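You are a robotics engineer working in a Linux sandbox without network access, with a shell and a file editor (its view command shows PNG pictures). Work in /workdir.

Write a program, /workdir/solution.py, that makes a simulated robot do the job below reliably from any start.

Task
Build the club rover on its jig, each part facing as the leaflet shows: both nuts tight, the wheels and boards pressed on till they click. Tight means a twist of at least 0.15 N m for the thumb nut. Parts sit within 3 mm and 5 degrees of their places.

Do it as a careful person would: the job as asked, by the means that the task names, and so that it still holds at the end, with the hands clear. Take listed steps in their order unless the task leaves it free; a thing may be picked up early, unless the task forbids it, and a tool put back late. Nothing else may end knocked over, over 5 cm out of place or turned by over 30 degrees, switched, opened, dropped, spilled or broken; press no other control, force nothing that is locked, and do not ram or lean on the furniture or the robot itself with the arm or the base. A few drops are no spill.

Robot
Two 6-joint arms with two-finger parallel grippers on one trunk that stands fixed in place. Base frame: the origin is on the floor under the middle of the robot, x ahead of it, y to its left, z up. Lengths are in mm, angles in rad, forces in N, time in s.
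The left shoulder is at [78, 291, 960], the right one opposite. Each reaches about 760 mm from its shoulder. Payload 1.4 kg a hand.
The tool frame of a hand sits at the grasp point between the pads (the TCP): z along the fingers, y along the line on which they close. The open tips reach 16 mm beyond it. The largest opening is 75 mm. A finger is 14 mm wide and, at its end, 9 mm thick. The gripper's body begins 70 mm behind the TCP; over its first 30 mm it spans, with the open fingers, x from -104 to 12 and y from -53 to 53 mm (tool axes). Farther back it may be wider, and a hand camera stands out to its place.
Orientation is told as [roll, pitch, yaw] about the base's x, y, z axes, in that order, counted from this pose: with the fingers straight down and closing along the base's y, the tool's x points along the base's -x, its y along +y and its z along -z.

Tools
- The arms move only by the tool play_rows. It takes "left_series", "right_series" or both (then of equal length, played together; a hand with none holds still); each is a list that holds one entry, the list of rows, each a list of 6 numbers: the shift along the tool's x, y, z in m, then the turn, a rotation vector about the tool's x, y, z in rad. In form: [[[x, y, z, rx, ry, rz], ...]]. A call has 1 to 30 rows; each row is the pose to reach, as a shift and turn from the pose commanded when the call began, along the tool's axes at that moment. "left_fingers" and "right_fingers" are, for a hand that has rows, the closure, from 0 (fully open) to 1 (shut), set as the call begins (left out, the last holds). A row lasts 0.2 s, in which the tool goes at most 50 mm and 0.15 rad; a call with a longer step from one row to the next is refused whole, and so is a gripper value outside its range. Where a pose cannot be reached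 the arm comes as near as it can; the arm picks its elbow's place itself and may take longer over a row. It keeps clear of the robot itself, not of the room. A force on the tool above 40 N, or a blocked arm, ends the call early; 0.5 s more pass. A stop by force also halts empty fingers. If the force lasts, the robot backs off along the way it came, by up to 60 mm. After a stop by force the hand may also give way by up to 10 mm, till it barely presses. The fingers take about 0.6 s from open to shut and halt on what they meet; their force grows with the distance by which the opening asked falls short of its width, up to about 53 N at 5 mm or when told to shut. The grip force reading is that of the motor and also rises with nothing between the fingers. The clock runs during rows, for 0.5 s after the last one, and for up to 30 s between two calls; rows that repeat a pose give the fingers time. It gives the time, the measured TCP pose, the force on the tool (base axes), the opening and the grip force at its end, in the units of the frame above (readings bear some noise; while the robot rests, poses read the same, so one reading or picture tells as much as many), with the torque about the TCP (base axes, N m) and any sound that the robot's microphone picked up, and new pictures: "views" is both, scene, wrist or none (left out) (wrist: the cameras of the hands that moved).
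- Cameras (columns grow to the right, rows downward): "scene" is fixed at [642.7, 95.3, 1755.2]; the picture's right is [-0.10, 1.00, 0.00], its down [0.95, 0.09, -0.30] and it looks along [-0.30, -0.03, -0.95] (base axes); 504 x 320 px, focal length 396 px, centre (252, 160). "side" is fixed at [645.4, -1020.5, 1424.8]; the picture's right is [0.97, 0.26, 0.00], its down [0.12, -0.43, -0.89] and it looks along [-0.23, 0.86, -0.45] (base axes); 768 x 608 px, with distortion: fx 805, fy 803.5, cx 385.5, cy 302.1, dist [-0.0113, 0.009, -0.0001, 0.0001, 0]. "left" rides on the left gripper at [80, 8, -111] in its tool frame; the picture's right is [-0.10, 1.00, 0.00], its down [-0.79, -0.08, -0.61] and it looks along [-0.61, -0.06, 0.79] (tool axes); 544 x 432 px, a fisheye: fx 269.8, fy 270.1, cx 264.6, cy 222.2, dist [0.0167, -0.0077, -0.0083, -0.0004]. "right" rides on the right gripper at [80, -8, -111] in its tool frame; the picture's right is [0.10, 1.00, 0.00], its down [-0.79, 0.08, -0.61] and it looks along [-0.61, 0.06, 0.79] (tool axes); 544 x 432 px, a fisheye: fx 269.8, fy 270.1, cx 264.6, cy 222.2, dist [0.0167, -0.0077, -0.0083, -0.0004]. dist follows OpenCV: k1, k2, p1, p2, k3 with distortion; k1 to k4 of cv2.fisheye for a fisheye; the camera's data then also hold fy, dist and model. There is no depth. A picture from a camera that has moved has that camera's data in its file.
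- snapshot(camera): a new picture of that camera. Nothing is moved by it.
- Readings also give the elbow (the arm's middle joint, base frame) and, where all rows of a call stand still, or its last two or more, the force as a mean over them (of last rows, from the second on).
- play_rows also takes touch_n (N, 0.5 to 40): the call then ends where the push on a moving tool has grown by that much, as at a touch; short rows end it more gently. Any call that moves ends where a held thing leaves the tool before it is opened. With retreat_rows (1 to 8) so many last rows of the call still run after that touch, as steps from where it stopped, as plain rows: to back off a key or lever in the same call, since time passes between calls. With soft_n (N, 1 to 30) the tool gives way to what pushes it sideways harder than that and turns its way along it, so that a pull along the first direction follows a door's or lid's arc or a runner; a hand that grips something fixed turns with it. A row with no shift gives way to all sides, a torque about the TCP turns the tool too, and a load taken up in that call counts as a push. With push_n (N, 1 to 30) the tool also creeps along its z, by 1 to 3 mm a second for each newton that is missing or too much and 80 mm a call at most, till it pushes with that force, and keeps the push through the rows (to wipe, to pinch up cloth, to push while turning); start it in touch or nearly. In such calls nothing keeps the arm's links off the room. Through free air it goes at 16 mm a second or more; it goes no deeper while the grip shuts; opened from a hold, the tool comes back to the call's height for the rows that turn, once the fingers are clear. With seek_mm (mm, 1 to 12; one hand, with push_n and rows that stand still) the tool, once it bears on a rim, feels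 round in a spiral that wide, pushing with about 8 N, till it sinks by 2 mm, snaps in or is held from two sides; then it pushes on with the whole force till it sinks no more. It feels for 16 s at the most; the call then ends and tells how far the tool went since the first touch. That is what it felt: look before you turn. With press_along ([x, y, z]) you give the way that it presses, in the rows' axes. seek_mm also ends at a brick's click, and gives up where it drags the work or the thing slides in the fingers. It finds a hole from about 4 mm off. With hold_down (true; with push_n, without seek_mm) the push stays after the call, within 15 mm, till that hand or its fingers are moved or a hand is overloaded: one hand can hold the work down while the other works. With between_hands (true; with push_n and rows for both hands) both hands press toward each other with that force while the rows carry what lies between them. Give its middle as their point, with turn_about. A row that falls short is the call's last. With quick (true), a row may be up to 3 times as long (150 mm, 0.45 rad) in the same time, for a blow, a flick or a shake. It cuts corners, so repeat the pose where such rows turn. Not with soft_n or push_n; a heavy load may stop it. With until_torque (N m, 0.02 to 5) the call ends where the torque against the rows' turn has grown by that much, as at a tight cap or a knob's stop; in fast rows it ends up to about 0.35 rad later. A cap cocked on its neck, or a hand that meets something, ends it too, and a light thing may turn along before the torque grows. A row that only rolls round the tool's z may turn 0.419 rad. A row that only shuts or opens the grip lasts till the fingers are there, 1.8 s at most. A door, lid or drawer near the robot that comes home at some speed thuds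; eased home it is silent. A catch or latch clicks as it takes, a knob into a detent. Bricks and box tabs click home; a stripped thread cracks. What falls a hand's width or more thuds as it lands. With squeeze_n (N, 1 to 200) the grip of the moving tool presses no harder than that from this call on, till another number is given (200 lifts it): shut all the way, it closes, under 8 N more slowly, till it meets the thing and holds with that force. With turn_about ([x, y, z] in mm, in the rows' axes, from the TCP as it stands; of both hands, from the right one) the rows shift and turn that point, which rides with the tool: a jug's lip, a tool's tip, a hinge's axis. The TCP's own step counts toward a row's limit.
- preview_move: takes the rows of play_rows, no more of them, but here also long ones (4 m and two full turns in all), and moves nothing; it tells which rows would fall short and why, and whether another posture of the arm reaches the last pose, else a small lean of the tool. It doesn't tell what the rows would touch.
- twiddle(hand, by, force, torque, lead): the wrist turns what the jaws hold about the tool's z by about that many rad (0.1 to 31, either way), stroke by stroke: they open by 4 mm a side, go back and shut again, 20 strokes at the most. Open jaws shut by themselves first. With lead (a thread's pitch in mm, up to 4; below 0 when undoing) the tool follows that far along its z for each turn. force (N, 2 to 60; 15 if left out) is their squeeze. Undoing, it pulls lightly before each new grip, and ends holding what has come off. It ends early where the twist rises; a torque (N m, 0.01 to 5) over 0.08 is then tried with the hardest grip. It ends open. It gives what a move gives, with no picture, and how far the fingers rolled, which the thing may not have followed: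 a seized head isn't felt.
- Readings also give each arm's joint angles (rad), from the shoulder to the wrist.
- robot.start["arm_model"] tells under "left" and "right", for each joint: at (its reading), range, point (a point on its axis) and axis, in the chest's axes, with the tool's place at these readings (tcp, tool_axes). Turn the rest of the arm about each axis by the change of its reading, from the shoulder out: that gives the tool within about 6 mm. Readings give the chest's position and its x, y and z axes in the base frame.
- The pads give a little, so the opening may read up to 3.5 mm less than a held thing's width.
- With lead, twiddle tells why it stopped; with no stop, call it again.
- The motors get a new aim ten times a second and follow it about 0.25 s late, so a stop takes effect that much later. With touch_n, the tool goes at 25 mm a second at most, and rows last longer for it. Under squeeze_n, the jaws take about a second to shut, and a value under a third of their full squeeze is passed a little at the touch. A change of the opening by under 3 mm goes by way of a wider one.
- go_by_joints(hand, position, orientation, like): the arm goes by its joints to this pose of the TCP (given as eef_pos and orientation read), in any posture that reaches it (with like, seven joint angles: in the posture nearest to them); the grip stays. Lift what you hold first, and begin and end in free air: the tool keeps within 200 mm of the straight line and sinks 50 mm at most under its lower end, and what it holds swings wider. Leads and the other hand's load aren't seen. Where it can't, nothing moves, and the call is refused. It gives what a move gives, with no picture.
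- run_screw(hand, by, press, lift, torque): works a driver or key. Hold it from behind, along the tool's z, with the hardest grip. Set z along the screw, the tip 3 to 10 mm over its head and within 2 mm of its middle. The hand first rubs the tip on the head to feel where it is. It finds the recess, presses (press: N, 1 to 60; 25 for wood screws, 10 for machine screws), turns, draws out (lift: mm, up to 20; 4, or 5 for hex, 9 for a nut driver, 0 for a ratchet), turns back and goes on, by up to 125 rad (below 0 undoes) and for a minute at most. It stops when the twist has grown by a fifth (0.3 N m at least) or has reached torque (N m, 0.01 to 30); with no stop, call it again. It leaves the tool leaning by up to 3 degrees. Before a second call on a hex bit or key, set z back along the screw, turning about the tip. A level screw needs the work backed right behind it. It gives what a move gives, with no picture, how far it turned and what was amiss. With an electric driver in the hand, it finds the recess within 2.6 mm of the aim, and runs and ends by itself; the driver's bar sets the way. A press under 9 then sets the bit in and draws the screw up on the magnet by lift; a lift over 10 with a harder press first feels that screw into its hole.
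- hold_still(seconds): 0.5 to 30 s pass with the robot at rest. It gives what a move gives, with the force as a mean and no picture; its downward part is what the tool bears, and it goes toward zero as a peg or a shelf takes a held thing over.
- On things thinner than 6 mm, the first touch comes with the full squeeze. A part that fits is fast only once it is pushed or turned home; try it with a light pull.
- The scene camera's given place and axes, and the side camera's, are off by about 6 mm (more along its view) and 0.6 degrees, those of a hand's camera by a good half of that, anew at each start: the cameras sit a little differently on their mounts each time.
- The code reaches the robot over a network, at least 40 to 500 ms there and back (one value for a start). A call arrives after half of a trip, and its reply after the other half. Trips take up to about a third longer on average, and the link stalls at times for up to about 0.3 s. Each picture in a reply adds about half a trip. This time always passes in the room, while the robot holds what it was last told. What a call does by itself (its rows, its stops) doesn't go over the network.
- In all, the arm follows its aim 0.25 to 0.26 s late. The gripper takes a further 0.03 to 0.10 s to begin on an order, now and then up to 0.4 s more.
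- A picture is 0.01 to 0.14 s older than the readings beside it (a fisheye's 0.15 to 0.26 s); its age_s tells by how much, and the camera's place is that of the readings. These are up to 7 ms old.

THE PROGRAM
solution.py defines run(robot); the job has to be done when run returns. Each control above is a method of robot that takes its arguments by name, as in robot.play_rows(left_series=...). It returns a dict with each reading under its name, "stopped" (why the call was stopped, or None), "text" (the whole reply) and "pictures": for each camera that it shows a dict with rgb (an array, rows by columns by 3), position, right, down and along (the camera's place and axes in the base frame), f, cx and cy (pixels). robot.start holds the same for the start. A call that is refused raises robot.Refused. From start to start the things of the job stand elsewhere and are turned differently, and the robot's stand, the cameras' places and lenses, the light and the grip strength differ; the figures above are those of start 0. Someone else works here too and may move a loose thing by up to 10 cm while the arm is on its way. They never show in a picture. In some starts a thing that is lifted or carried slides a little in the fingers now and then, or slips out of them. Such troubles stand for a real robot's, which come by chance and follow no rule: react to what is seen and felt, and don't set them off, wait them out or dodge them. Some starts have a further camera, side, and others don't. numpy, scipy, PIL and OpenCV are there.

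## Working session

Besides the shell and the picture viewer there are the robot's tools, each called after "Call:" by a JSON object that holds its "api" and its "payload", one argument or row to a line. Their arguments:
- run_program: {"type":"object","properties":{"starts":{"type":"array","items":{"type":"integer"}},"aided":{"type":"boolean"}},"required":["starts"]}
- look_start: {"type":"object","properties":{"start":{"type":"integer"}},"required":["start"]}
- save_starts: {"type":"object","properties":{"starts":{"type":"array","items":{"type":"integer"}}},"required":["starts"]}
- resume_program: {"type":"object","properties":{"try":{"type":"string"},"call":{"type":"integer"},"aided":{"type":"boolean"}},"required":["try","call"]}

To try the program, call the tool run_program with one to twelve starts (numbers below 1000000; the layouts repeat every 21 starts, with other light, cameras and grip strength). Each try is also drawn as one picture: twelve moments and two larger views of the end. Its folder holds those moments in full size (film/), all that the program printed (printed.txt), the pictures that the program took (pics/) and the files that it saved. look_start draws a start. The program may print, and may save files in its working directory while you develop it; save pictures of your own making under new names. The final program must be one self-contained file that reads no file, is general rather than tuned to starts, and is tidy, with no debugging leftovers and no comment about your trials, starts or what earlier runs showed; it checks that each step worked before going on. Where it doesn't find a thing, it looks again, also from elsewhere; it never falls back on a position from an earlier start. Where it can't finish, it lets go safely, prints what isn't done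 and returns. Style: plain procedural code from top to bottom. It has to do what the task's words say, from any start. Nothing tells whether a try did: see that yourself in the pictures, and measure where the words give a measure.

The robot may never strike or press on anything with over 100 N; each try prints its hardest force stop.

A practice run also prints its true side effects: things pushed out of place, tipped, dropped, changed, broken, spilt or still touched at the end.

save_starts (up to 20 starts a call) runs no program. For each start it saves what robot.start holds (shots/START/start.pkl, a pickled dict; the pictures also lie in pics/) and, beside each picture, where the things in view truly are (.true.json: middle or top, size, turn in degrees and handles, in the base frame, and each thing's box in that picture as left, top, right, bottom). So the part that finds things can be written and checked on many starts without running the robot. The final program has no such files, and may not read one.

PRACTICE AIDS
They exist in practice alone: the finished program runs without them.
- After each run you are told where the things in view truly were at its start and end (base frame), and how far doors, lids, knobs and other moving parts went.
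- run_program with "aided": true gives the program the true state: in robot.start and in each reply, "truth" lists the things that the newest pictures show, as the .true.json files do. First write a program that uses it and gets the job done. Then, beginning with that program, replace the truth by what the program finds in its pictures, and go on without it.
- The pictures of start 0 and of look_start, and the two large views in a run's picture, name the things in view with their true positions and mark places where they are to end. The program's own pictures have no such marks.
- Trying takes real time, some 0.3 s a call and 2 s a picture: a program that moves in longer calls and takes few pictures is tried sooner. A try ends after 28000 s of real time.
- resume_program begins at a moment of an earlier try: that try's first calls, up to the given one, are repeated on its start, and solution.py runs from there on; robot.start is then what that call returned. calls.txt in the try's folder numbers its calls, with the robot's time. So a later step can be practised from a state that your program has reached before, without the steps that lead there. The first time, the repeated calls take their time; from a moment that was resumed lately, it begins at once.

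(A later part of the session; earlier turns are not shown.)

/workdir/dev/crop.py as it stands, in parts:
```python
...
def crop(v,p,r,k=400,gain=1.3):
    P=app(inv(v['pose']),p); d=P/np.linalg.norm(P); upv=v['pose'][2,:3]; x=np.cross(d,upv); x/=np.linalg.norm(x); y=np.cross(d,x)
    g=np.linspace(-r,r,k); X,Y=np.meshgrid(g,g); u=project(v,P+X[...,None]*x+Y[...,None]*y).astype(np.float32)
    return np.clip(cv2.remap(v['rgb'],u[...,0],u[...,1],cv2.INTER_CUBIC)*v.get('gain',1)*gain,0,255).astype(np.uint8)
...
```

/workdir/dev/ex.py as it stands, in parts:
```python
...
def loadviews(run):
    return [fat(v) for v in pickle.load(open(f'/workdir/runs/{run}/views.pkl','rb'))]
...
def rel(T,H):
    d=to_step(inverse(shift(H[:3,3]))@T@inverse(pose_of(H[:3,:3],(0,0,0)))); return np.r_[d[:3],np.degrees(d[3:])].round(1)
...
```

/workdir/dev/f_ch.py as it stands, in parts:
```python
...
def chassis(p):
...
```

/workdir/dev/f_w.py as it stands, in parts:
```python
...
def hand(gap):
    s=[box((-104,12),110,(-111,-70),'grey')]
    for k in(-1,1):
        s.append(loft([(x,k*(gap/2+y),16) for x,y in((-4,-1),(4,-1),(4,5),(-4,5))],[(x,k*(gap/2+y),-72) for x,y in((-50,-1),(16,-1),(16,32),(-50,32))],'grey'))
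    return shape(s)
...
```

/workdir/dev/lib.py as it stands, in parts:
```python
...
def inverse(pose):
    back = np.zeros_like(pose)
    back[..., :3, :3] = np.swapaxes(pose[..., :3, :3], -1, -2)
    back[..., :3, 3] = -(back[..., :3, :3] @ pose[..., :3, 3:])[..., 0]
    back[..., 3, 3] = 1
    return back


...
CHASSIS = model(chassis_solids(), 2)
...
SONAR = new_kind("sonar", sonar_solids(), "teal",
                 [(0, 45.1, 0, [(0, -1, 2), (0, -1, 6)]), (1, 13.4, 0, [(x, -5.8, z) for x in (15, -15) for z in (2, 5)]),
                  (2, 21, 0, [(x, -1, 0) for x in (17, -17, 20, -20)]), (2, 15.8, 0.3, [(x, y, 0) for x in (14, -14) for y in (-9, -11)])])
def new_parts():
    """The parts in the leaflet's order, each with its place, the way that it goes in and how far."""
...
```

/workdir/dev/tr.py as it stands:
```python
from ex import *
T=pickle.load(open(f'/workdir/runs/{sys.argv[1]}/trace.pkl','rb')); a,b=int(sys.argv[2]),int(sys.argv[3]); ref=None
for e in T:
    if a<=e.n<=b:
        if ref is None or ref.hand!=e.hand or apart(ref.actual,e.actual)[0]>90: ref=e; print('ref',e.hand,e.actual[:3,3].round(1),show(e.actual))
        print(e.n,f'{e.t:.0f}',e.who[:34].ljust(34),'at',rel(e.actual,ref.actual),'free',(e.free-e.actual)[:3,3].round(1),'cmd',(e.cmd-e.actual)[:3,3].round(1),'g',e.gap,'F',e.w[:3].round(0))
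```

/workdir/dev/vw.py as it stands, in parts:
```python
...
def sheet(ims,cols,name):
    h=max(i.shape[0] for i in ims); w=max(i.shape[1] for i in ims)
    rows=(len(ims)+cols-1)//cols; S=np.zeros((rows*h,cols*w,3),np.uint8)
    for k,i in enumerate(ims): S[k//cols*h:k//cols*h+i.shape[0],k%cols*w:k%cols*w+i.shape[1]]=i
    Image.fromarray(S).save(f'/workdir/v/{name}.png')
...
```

```bash
cd /workdir/dev; export OMP_NUM_THREADS=1 OPENBLAS_NUM_THREADS=1
cat > t47.py <<'E'
from ex import *
V=loadviews('051_start258'); ims=[]
for i in (145,146,147,148,149,152,153,156,157,176,177,178,179,180,181,182,183,184,185,186):
    v=V[i]; T=v.parts[10][1]
    ims.append(lab(crop(v,(0,-59,800),55,280,[(SONAR.shape,T)] if T is not None else []),f'{i} {v.call} {v.hand[0]}'))
sheet(ims,5,'a')
E
python3 t47.py; python3 tr.py 051_start258 628 660 | cut -c1-200
```

```text
ref right [  88.3 -109.6  772.7] cY t25@-180
628 1368 creep<hover<close_on               at [0. 0. 0. 0. 0. 0.] free [ 1.3 -0.2 -1.1] cmd [ 0.1 -0.4 -1.6] g 34.9 F [1. 1. 2.]
629 1369 creep<hover<close_on               at [ 0.1 -0.8 -0.9 -0.1 -0.1 -0.3] free [ 1.2  0.5 -0.2] cmd [ 0.7  0.3 -1.2] g 34.9 F [0. 0. 1.]
630 1370 stay<close_on<pick                 at [ 0.1 -0.5 -0.9 -0.1 -0.1 -0.3] free [ 0.7  0.  -0.1] cmd [ 0.7 -0.  -1.2] g 19.5 F [-0.  0.  1.]
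631 1372 follow<lift_off<pick               at [ 1.1 -0.6 18.1 -0.  -0.5 -0.3] free [-0.2  0.1  5.9] cmd [-0.3  0.1  4.8] g 19.5 F [ 1.  0. -3.]
632 1376 travel<travel_to<hand_over         at [  7.2 -18.2  56.7  61.1 -12.3  93.2] free [-1.5 -1.   3.4] cmd [-1.3 -0.8  2.5] g 19.5 F [-2. -1. -1.]
ref left [  34.  -116.4  869. ] cY t64@19
634 1382 travel<travel_to<hand_over         at [0. 0. 0. 0. 0. 0.] free [-0.4  1.2 -1. ] cmd [-1.6  0.8  0.3] g 27.8 F [-5.  4. -1.]
635 1383 creep<hand_over<move_part          at [11.4  7.4 -7.  -0.4 -0.3  0.1] free [ 1.7 -0.2  0.1] cmd [0.7 0.3 0.2] g 27.8 F [ 1. -3.  0.]
637 1386 creep<hand_over<move_part          at [ 22.5   7.8 -14.8   0.3  -1.2   0.4] free [1.3 1.  5.4] cmd [1.1 1.4 5.6] g 27.8 F [-3.  4. -1.]
639 1389 creep<close_on<hand_over           at [ 35.9  13.1 -16.5   0.7  -1.5   0.1] free [-0.7  0.9  2.7] cmd [-0.2  1.7  5.3] g 27.8 F [-3.  4. -1.]
640 1390 creep<hover<close_on               at [ 46.4  18.6 -20.5   1.1  -1.8   0.1] free [ 0.8 -0.3  0.9] cmd [1.  0.8 4.8] g 27.8 F [-6. 10. -4.]
641 1392 stay<close_on<hand_over            at [ 47.8  18.2 -21.6   1.   -2.   -0. ] free [-1.   0.2  1.6] cmd [-0.5  1.1  5.9] g 11.7 F [-3.  3. -0.]
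ref right [  95.6 -128.1  828.6] cX t34@150
642 1393 stay<release<hand_over             at [0. 0. 0. 0. 0. 0.] free [-0.9  0.3  0.8] cmd [-1.7 -0.2  2.3] g 27.4 F [-1.  0. -1.]
643 1395 creep<release<hand_over            at [ 4.2 -4.3  7.8 -0.1  0.4  0.2] free [1.5 1.4 2. ] cmd [0.8 0.9 3.4] g 27.4 F [-2. -0. -1.]
644 1396 creep<release<hand_over            at [ 16.  -10.   29.5   0.    0.3   0.2] free [ 0.9  0.7 -0.7] cmd [1.  0.9 1.6] g 27.4 F [-2.  0. -1.]
ref right [ 528.8  175.8 1110.1] cX t31@86
646 1405 travel<park<hand_over              at [0. 0. 0. 0. 0. 0.] free [-0.6  3.2  0.8] cmd [-0.7  0.2  2.3] g 27.4 F [-2. -4. -7.]
ref left [-12.4 -65.3 825.5] cY t4@3
648 1411 travel<travel_to<put_in            at [0. 0. 0. 0. 0. 0.] free [-2.7 -1.9 -7.5] cmd [-2.  -0.  -3.4] g 11.6 F [-0. -0.  1.]
ref right [135.9  -2.4 965.1] cX t55@-120
650 1418 travel<look_from<watch             at [0. 0. 0. 0. 0. 0.] free [-0.6  0.1 -2.5] cmd [-1.4 -0.2 -1.2] g 27.4 F [-1.  0.  1.]
ref left [-16.1 -64.4 813.5] cY t4@-3
652 1421 creep<hover<feel_in                at [0. 0. 0. 0. 0. 0.] free [-0.9 -0.9 -1.2] cmd [-2.1 -0.9 -3.3] g 11.6 F [-1.  0.  1.]
653 1422 creep<hover<feel_in                at [ 0.  -2.3 -3.9 -0.4 -0.1  0. ] free [-0.9  1.4  2.7] cmd [-2.5  1.   0.1] g 11.6 F [ 2. -4.  0.]
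654 1423 creep<hover<feel_in                at [ 0.5 -0.8 -3.2 -0.2 -0.   0.2] free [-1.4 -0.   1.9] cmd [-3.5  0.2  0.6] g 11.6 F [-3.  9. -0.]
655 1424 creep<hover<feel_in                at [-1.4 -0.4 -2.5  0.   0.   0.2] free [ 0.5 -0.5  1.3] cmd [-2.2 -0.3  0.7] g 11.6 F [ 1. -3. -0.]
656 1427 press<feel_in<put_in               at [-1.7 -0.5 -5.4  0.2  0.1  0.6] free [-0.4 -2.8 -7.7] cmd [-2.8 -2.8 -7.7] g 11.6 F [-2.  9.  2.]
657 1428 press<push_home<put_in             at [-2.6 -0.9 -6.5  0.1  0.2  0.6] free [ -1.7  -6.  -18.2] cmd [ -4.2  -6.1 -18.2] g 11.6 F [-0.  5.  6.]
658 1429 press<push_home<put_in             at [-3.2 -0.8 -8.9 -0.3  0.3  0.6] free [ -4.1 -12.2 -28.3] cmd [ -6.5 -12.3 -28.3] g 11.6 F [-1.  1.  9.]
659 1430 press<push_home<put_in             at [-3.1 -0.6 -9.3 -0.5  0.3  0.6] free [ -6.7 -17.7 -38.3] cmd [ -9.1 -17.7 -38.3] g 11.6 F [-4.  9. 12.]
660 1432 press<push_home<put_in             at [ -1.   -1.  -10.5  -0.5   0.3   0.4] free [-10.2 -21.7 -45.7] cmd [-12.6 -21.8 -45.7] g 11.6 F [  3. -10.  13.]
```

View /workdir/v/a.png

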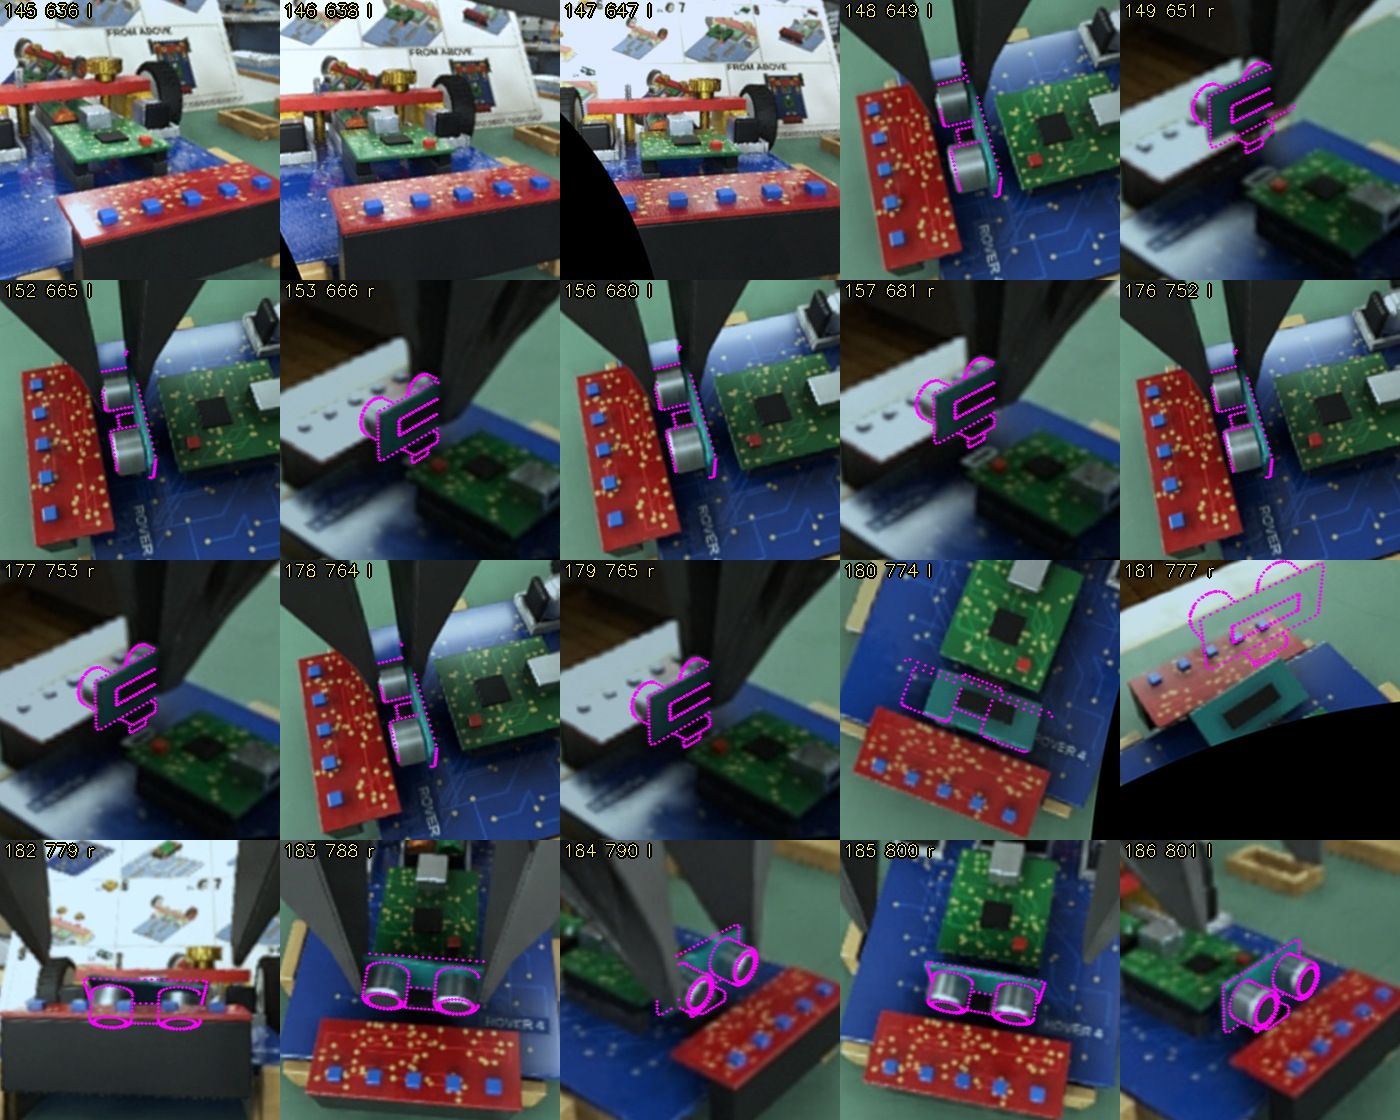

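```bash
cd /workdir/dev; export OMP_NUM_THREADS=1 OPENBLAS_NUM_THREADS=1
cat > t47.py <<'E'
from ex import *
V=loadviews('051_start258'); ims=[]
P=new_parts()[10]
for i in (150,151,154,155,158,159,166,167):
    v=V[i]; T=v.parts[10][1]; print(i,rel(T,v.chassis@P.home@P.kind.turns[0]),(inverse(T)@v.tool)[:3,3].round(1) if v.hand=='left' else '')
    ims.append(lab(crop(v,(0,-59,792),32,350,gain=1.8),f'{i} {v.call} {v.hand[0]}'))
    ims.append(lab(crop(v,(0,-59,792),32,350,[(SONAR.shape,T),(CHASSIS,v.chassis)],gain=1.8),f'{i} {v.call} {v.hand[0]}'))
sheet(ims,4,'a')
E
python3 t47.py
```

```text
150 [ 0.2  0.8  3.9 -0.1  0.2  0.2] [-16.   -5.8   6.7]
151 [ 0.8  0.7  4.  -0.1  0.2  0.2] 
154 [-0.  -0.4  3.6  0.4  0.2 -0. ] [-15.9  -5.3   7.5]
155 [-0.   0.   4.   0.4  0.2 -0. ] 
158 [-1.1  1.   3.2  0.2  0.4  0.1] [-15.9  -6.3   7.4]
159 [-1.1  0.5  3.6  0.2  0.4  0.1] 
166 [ 3.2  0.7  4.2  0.2 -0.5  0. ] [-16.3  -6.    7.3]
167 [ 2.7  0.4  4.4  0.2 -0.5  0.1] 
```

View /workdir/v/a.png

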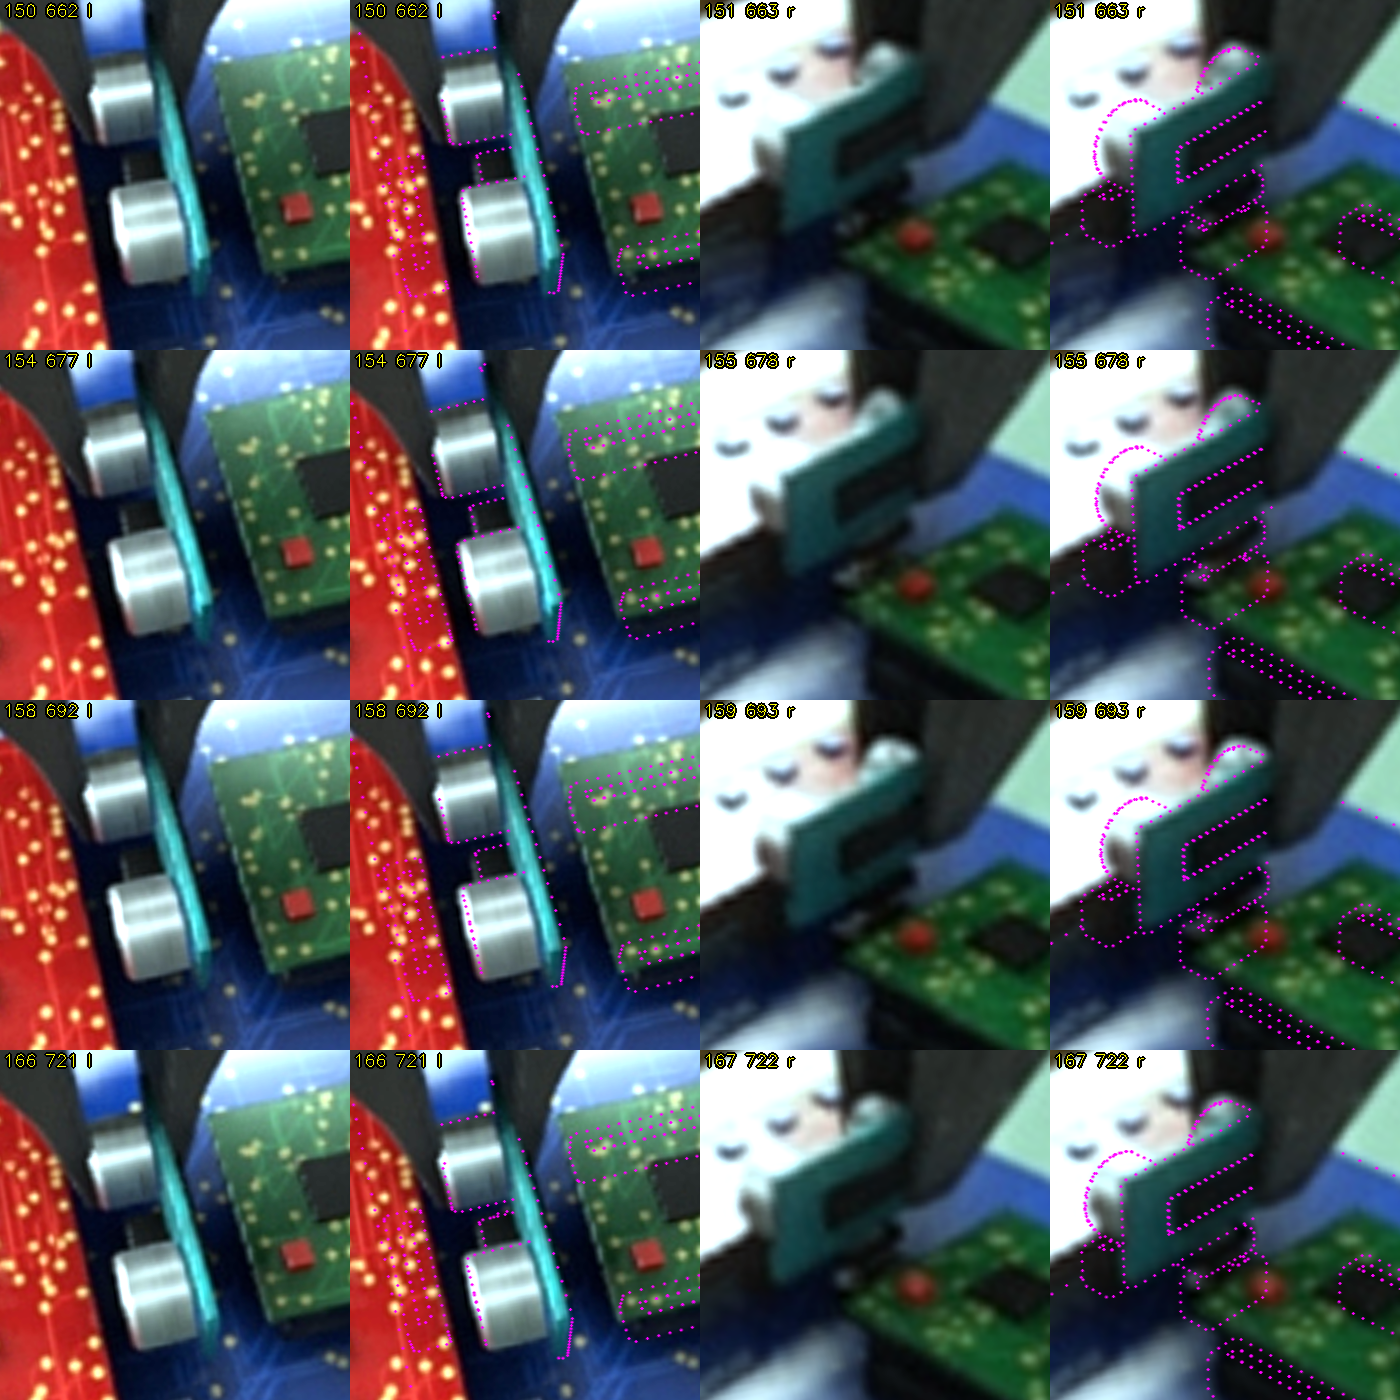

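```bash
cd /workdir/dev; export OMP_NUM_THREADS=1 OPENBLAS_NUM_THREADS=1; sed -n 65,120p src/c_parts.py; for r in ../runs/04[5-9]_* ../runs/05*; do [ -f $r/log.txt ] && awk -v r=$(basename $r) '/## over to/{on=1; printf "\n%s %s\n", r, $0} on&&/hover/{on=0} on&&!/## over/{gsub(/\[anew[^]]*\]\]/,""); printf "%s", $0}' $r/log.txt; done | sed -E 's/ +/ /g; s/(-?[0-9.]+ -?[0-9.]+ -?[0-9.]+) -?[0-9.]+ -?[0-9.]+ -?[0-9.]+ ?\]/\1]/g' | cut -c1-330
```

```text
# The room that a finger takes, in steps: z from and to, back edge, thickness.
FINGER_STEPS = ((5.5, 16, -7, 9), (-13, 5.5, -31, 10), (-30, -13, -52, 17), (-44, -30, -62, 22))


def body_blocks(gap):
    """The room that the fingers' bases, the gripper's body, the wrist and the camera take: x, half width and z of each block."""
    return (((-97, 8), gap / 2 + 24, (-70, -44)), ((-104, 12), max(54, gap / 2 + 24), (-100, -70)), ((-95, 5), 50, (-200, -100)),
            ((66, 90), 17, (-136, -104)), ((92, 104), 17, (-136, -121)), ((12, 66), 12, (-130, -112)))


def pad_points(gap, outside=True):
    """Points on the bulk of both fingers, or on their inner faces alone, in the tool's frame."""
    points = []
    for start, end, back, thick in FINGER_STEPS:
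        for z in np.arange(end, start, -6.2 if end > 0 else -9):
            for x in np.linspace(back, 7, int((7 - back) / (4.6 - min(z, 0) / 8)) + 1):
                points += [(x, side * (gap / 2 + y * thick), z) for side in SIDES for y in ((0, 0.5, 1) if outside else (0,))]
    return np.array(points)


def body_points(gap):
    """Points on the gripper's body, its camera and the wrist, in the tool's frame."""
    points = []
    for x, y, z in body_blocks(gap):
        counts = [int((b - a) / 22) + 2 for a, b in (x, (-y, y), z)]
        grid = np.stack(np.meshgrid(*[np.linspace(0, 1, count) for count in counts]), -1).reshape(-1, 3)
        grid = grid[((grid == 0) | (grid == 1)).any(1)]
        points.append(grid * (x[1] - x[0], 2 * y, z[1] - z[0]) + (x[0], -y, z[0]))
    return np.concatenate(points)


def distance_to_gripper(points, gap):
    """Lower bound of each point's distance from a gripper whose fingers open a little from this gap."""
    blocks = [(x, (0, y), z) for x, y, z in body_blocks(gap + 8)]
    blocks += [((back, 7), (gap / 2, gap / 2 + thick + 4), (start, end)) for start, end, back, thick in FINGER_STEPS]
    x, y, z = points[..., 0], np.abs(points[..., 1]), points[..., 2]
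    return np.min([np.max([np.abs(at - np.mean(span)) - np.ptp(span) / 2 for at, span in zip((x, y, z), block)], 0) for block in blocks], 0)


def grasps_of(shape, pinches):
    """Tool poses in a part's frame, their widths and costs. A pinch is an axis, a width, a cost and spots to hold."""
    poses, widths, costs = [], [], []
    for axis, width, cost, spots in pinches:
        skin = np.r_[pad_points(width + 4.2, False), pad_points(width + 11, False)]
        for rank, spot in enumerate(spots):
            for way in SIDES:
                start = pose_of(np.roll(np.diag([1.0, way, way]), axis - 1, 0), spot)
                for depth in (4, 8, 12):
                    tools = start @ turn(1, np.radians(np.arange(0, 360, 5))) @ shift(0, 0, -depth)
                    tools = tools[distance_to(shape, carry(tools, skin)).min(1) > 1.8]
                    tools = tools[distance_to(shape, carry(tools, body_points(width)[::3])).min(1) > 6]
                    poses += list(tools)
                    widths += [width] * len(tools)
                    costs += [cost + 0.5 * rank / len(spots) + (depth / 12) ** 2 * 0.5] * len(tools)
    return Record(poses=np.array(poses), widths=np.array(widths), costs=np.array(costs))


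045_start231 ## over to 13.4 cZ t51@18 cY t10@1
 grip 0.51 205 [-1. -0.1 1.1] offered 0.54 109 [ 1.7 -0.2 0.3] offered 0.58 108 [ 0.6 -0.5 -0.5] close [ 1. -0.7 1. ] gap 11.9 13.4 grip 0.57 143 [-0.3 -0. -0.1] grip 0.5 143 [ 0.5 0. -0.8] watch 310 0.1 [-0.2 0.8 -0.5] grip 0.44 456 [ 0.5 -0.2 -0.9]
045_start234 ## over to 22 cY t82@-149 cY t15@179
 grip 0.8 23 [-0.2 0.1 0.1] offered 0.4 126 [-1.9 -0.5 3.1] offered 0.4 103 [ 1.7 0.8 -0.5] close [ 0. -0.6 0.4] gap 20.2 22 grip 0.4 47 [-0.5 -0.6 -0.4] grip 0.55 45 [ 0.9 0.6 -0.8] watch 310 0.0 [ 0.3 0.8 -0.5] grip 0.47 137 [-0.5 1.1 0.3]
045_start234 ## over to 13.4 cY t73@149 cY t20@180
 grip 0.38 163 [ 3.4 -0.3 2.9]the left arm finds no clear way; trying again grip 0.36 135 [-2. -0.8 -1.1] closely sonar [ 113. -112. 757.] [0.37 0.38 1.8 ] closely sonar [ 113. -115. 757.] [0.43 0.77 4.69]## sonar left 15.8 cX t45@55 cZ t72@64 7.1 t 1325.3 refit 0.41 [1. 0.57 0.45] True [-0.1 -0. -0.2] close [-0.7 -0.7 -0.1] gap
045_start234 ## over to 13.4 cY t55@-128 cY t55@180
 grip 0.5 151 [ 0.4 0.1 0.7] offered 0.56 91 [-1.5 0.7 1.1] offered 0.51 82 [-1.3 -1.1 0.] close [ 0.1 -0.7 -0.2] gap 11.5 13.4 grip 0.47 63 [ 0.2 0.8 -1.] grip 0.5 63 [ 0.7 0.1 -1.1] watch 260 0.0 [ 0.5 0.7 -0.5] grip 0.49 351 [-0.3 0.7 -1.6]
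046_start237 ## over to 22 cY t84@-152 cY t5@180
 grip 0.53 91 [-1.6 0.1 2.1] offered 0.53 128 [-0.5 1.5 1.3] offered 0.52 128 [ 0.3 0.1 0.1] close [-0.4 -0.4 -0.2] gap 20.5 22 grip 0.51 75 [-0.6 -0.7 1.5] grip 0.51 74 [-0.2 0.4 0.3] watch 310 0.0 [ 0.4 0.7 -0.5] grip 0.5 180 [ 1. -0. 0.2]
046_start237 ## over to 13.4 cZ t71@73 cY t40@-180
 grip 0.54 179 [-0.6 -0.3 0.8] offered 0.51 96 [ 1. 3.5 0.7] offered 0.51 88 [ 0.1 0.2 -0.1] close [ 1. 0.4 -0.5] gap 11.7 13.4 grip 0.46 66 [-0.3 0. -0.2] grip 0.45 66 [ 0.2 -0.1 -0.5] grip 0.45 66 [ 0.2 0. -0.3]
046_start246 ## over to 13.4 cZ t75@-25 cY t55@1
 grip 0.53 53 [ 0. 0.7 1.8] offered 0.43 102 [ 3. -3.1 0.1] offered 0.4 80 [-0.1 -0.6 -0.2] close [-0.4 -0.4 0.3] gap 11.6 13.4 grip 0.43 69 [ 0.8 -0.5 -2.2] grip 0.44 70 [-0.5 0.5 1.] watch 220 0.1 [-0.6 0.6 -0.5] grip 0.46 295 [ 1. 0. -4.8]
047_start257 ## over to 13.4 cZ t76@80 cY t35@0
 grip 0.54 206 [ 0.2 -0.5 2.4]the left arm finds no clear way; trying again grip 0.61 201 [ 0.3 0.2 -1.5] closely sonar [ -67. -128. 758.] [0.51 2.68 1.67]## sonar right 21.0 cX t45@119 cY t53@-170 6.6 t 1560.9 refit 0.48 [1. 0.52 0.42] True [ 0. 0.2 -0.4] close [-0.6 0.6 -0. ] gap 19.7 21.0
047_start257 ## over to 13.4 cZ t70@15 cY t50@0
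 grip 0.5 54 [-2.9 0.1 -0.] offered 0.5 89 [ 5.2 -0.7 -2.2] offered 0.6 105 [ 1.6 0.1 0.1] close [0.8 0. 0.6] gap 11.7 13.4 grip 0.53 84 [ 0.2 0.1 0.4] grip 0.49 81 [ 0.5 -0.2 -0.8] watch 260 0.0 [-0.8 -0.1 -0.5] grip 0.51 196 [-0.2 -0.7 -2.4]
047_start261 ## over to 13.4 cY t45@1 cY t5@0
 grip 0.43 176 [-0.6 0.5 1.7] offered 0.47 99 [ 0.5 -1.3 -1.2] offered 0.5 108 [ 0.3 -0.1 -0.4] close [ 0.3 -0.8 0. ] gap 11.3 13.4 grip 0.43 139 [-1.2 -0.4 -1.] grip 0.44 115 [-0.8 -0.4 1.1] watch 370 0.1 [-0.6 0.6 -0.5] grip 0.44 377 [ 0.3 1.4 -1.8]
047_start265 ## over to 13.4 cZ t49@52 cY t0@23
 grip 0.35 209 [-2.4 0.9 0.9] offered 0.47 93 [ 3.6 3. -3.6] offered 0.45 89 [ 0.6 0.1 -1.9] close [ 1.9 -1.1 -0.2] gap 11.8 13.4 grip 0.48 144 [-0.2 -0.8 -1.1] grip 0.46 138 [-0. -0.1 -2.3] watch 370 0.2 [-0.6 0.6 -0.5] grip 0.49 300 [ 0.5 0.6 -2.2]
047_start272 ## over to 13.4 cX t47@31 cY t55@1
 grip 0.55 197 [-2.1 0.2 0.7] offered 0.55 98 [-2. -0.3 2.2] offered 0.58 90 [-0.5 -0.1 0.] close [-0.3 0.3 -0.7] gap 11.7 13.4 grip 0.57 63 [-0.6 -0.2 -0.2] grip 0.51 59 [-0.3 -0.1 0.7] watch 180 0.0 [-0.4 0. -0.9] grip 0.43 169 [-1.3 0.1 1.1]
051_start254 ## over to 13.4 cX t41@20 cY t15@1
 grip 0.32 140 [-0.6 -0.1 -0.4] offered 0.51 101 [ 1.8 1.2 -0.3] offered 0.51 114 [-0.5 -0.2 0.] close [-1. -1.1 -0.1] gap 11.8 13.4 grip 0.55 121 [ 0.4 0.3 0.7] grip 0.45 145 [-0.1 -0.3 0.4] watch 370 0.0 [-0.5 0.7 -0.5] grip 0.37 474 [ 1.6 -0.9 -2.]
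051_start258 ## over to 22 cY t91@-144 cY t35@-180
 grip 0.72 23 [-0.2 0. 0.1] offered 0.46 121 [ 1.9 -0.3 0.1] offered 0.51 119 [-0.6 -0.2 0.2] close [ 0.6 0.1 -0.9] gap 20.6 22 grip 0.49 108 [-0.9 0.2 -0.2] grip 0.58 108 [ 0.2 0.1 -0.4] watch 310 0.1 [ 0.2 0.8 -0.5] grip 0.57 196 [-0.9 -0.2 -0.]
051_start258 ## over to 13.4 cY t64@20 cY t5@1
 grip 0.55 205 [ 1.2 0.8 0.6] offered 0.5 90 [ 1.6 -0.9 2.5] offered 0.52 87 [ 2.9 1.9 0.] close [-0.8 0.3 -0.9] gap 11.7 13.4 grip 0.54 82 [-1.3 -0.8 -2.1] grip 0.52 84 [ 1.8 0.5 -2.9] watch 310 0.0 [-0.6 -0.6 -0.5] grip 0.49 296 [ 1.6 0. -1.9]
051_start260 ## over to 28.7 cZ t53@41 cY t10@1
 grip 0.55 182 [ 0.5 1.7 -0.3] offered 0.47 184 [ 0.6 0.6 -0.1] offered 0.46 188 [ 0. -0.2 -0.2] close [-0.7 -0.5 0.2] gap 27.6 28.7 grip 0.48 179 [ 0.7 0.1 -0.8] grip 0.61 178 [-0. -0.1 0.1] watch 370 0.6 [-0.6 0.6 -0.5] grip 0.62 342 [-0.9 0.3 0.4]
051_start260 ## over to 13.4 cZ t66@13 cY t50@1
 grip 0.36 65 [-1.8 0.2 -0.3] offered 0.5 99 [ 1.1 1.2 -2.5] offered 0.51 96 [-0.5 0.1 0.4] close [-0.1 -0.4 0.3] gap 11.8 13.4 grip 0.54 82 [ 0.7 -0.2 -0.2] grip 0.5 81 [ 0.3 -0.3 -0.1] watch 310 0.1 [-0.3 0.8 -0.5] grip 0.45 390 [ 0.5 0.1 -2.5]
051_start262 ## over to 13.4 cZ t62@51 cY t55@0
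 grip 0.53 190 [-1.5 0.5 1.5] offered 0.47 95 [ 4.6 1.7 -0.6] offered 0.46 77 [ 0.5 -0.6 -0.9] close [0.4 0.1 0.3] gap 11.7 13.4 grip 0.41 58 [-2.1 -0.4 -1.] grip 0.51 47 [ 0. -0.3 -0.4] watch 260 0.0 [-0.5 0.7 -0.5] grip 0.43 318 [ 3.4 -0.4 -4.]
```

```bash
cd /workdir; ls; ls dev dev/src; wc -l dev/src/*.py
```

```text
dev
pics
runs
shots
solution.py
start0
v
dev:
V256.pkl
W.pkl
__pycache__
a.txt
b.txt
ba.pkl
ba.py
ba2.pkl
ba2.py
build.py
c2.py
cam.py
ch.pkl
crop.py
dv.py
e1.py
e2.py
e3.py
e4.py
e5.py
e6.py
e_tmp.py
ed.py
ex.py
f_ch.py
f_g.py
f_g2.py
f_g3.py
f_k.py
f_m.py
f_p.py
f_w.py
f_w2.py
full.py
j_plan_push.bak
kin.py
l_turn_old.bak
leaf.pkl
lg.sh
lib.py
mfit.py
mkposes.py
mksol.py
mont.py
o1.py
o2.py
pl.py
rp.py
sm.py
src
st.py
sub.py
t1.py
t10.py
t11.py
t12.py
t13.py
t14.py
t15.py
t16.py
t17.py
t18.py
t2.py
t20.py
t21.py
t22.py
t23.py
t24.py
t25.py
t26.py
t27.py
t28.py
t29.py
t3.py
t30.py
t31.py
t32.py
t33.py
t34.py
t35.py
t36.py
t37.py
t38.py
t39.py
t4.py
t40.py
t41.py
t42.py
t43.py
t44.py
t45.py
t46.py
t47.py
t5.py
t6.py
t7.py
t8.py
t9.py
t_cal.py
t_cal2.py
t_dir.py
t_jig.py
t_m.py
t_reach.py
t_x.py
tab.py
tr.py
tri.py
vis.py
vw.py
xp.py

dev/src:
a_geom.py
b_solid.py
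c_models.py
c_parts.py
d_track.py
e_calib.py
g_clear.py
h_move.py
i_find.py
i_search.py
j_plan.py
k_handle.py
l_turn.py
m_main.py
   201 dev/src/a_geom.py
   108 dev/src/b_solid.py
    76 dev/src/c_models.py
   190 dev/src/c_parts.py
    72 dev/src/d_track.py
   194 dev/src/e_calib.py
    92 dev/src/g_clear.py
   277 dev/src/h_move.py
    86 dev/src/i_find.py
   319 dev/src/i_search.py
   256 dev/src/j_plan.py
   363 dev/src/k_handle.py
    90 dev/src/l_turn.py
   128 dev/src/m_main.py
  2452 total
```

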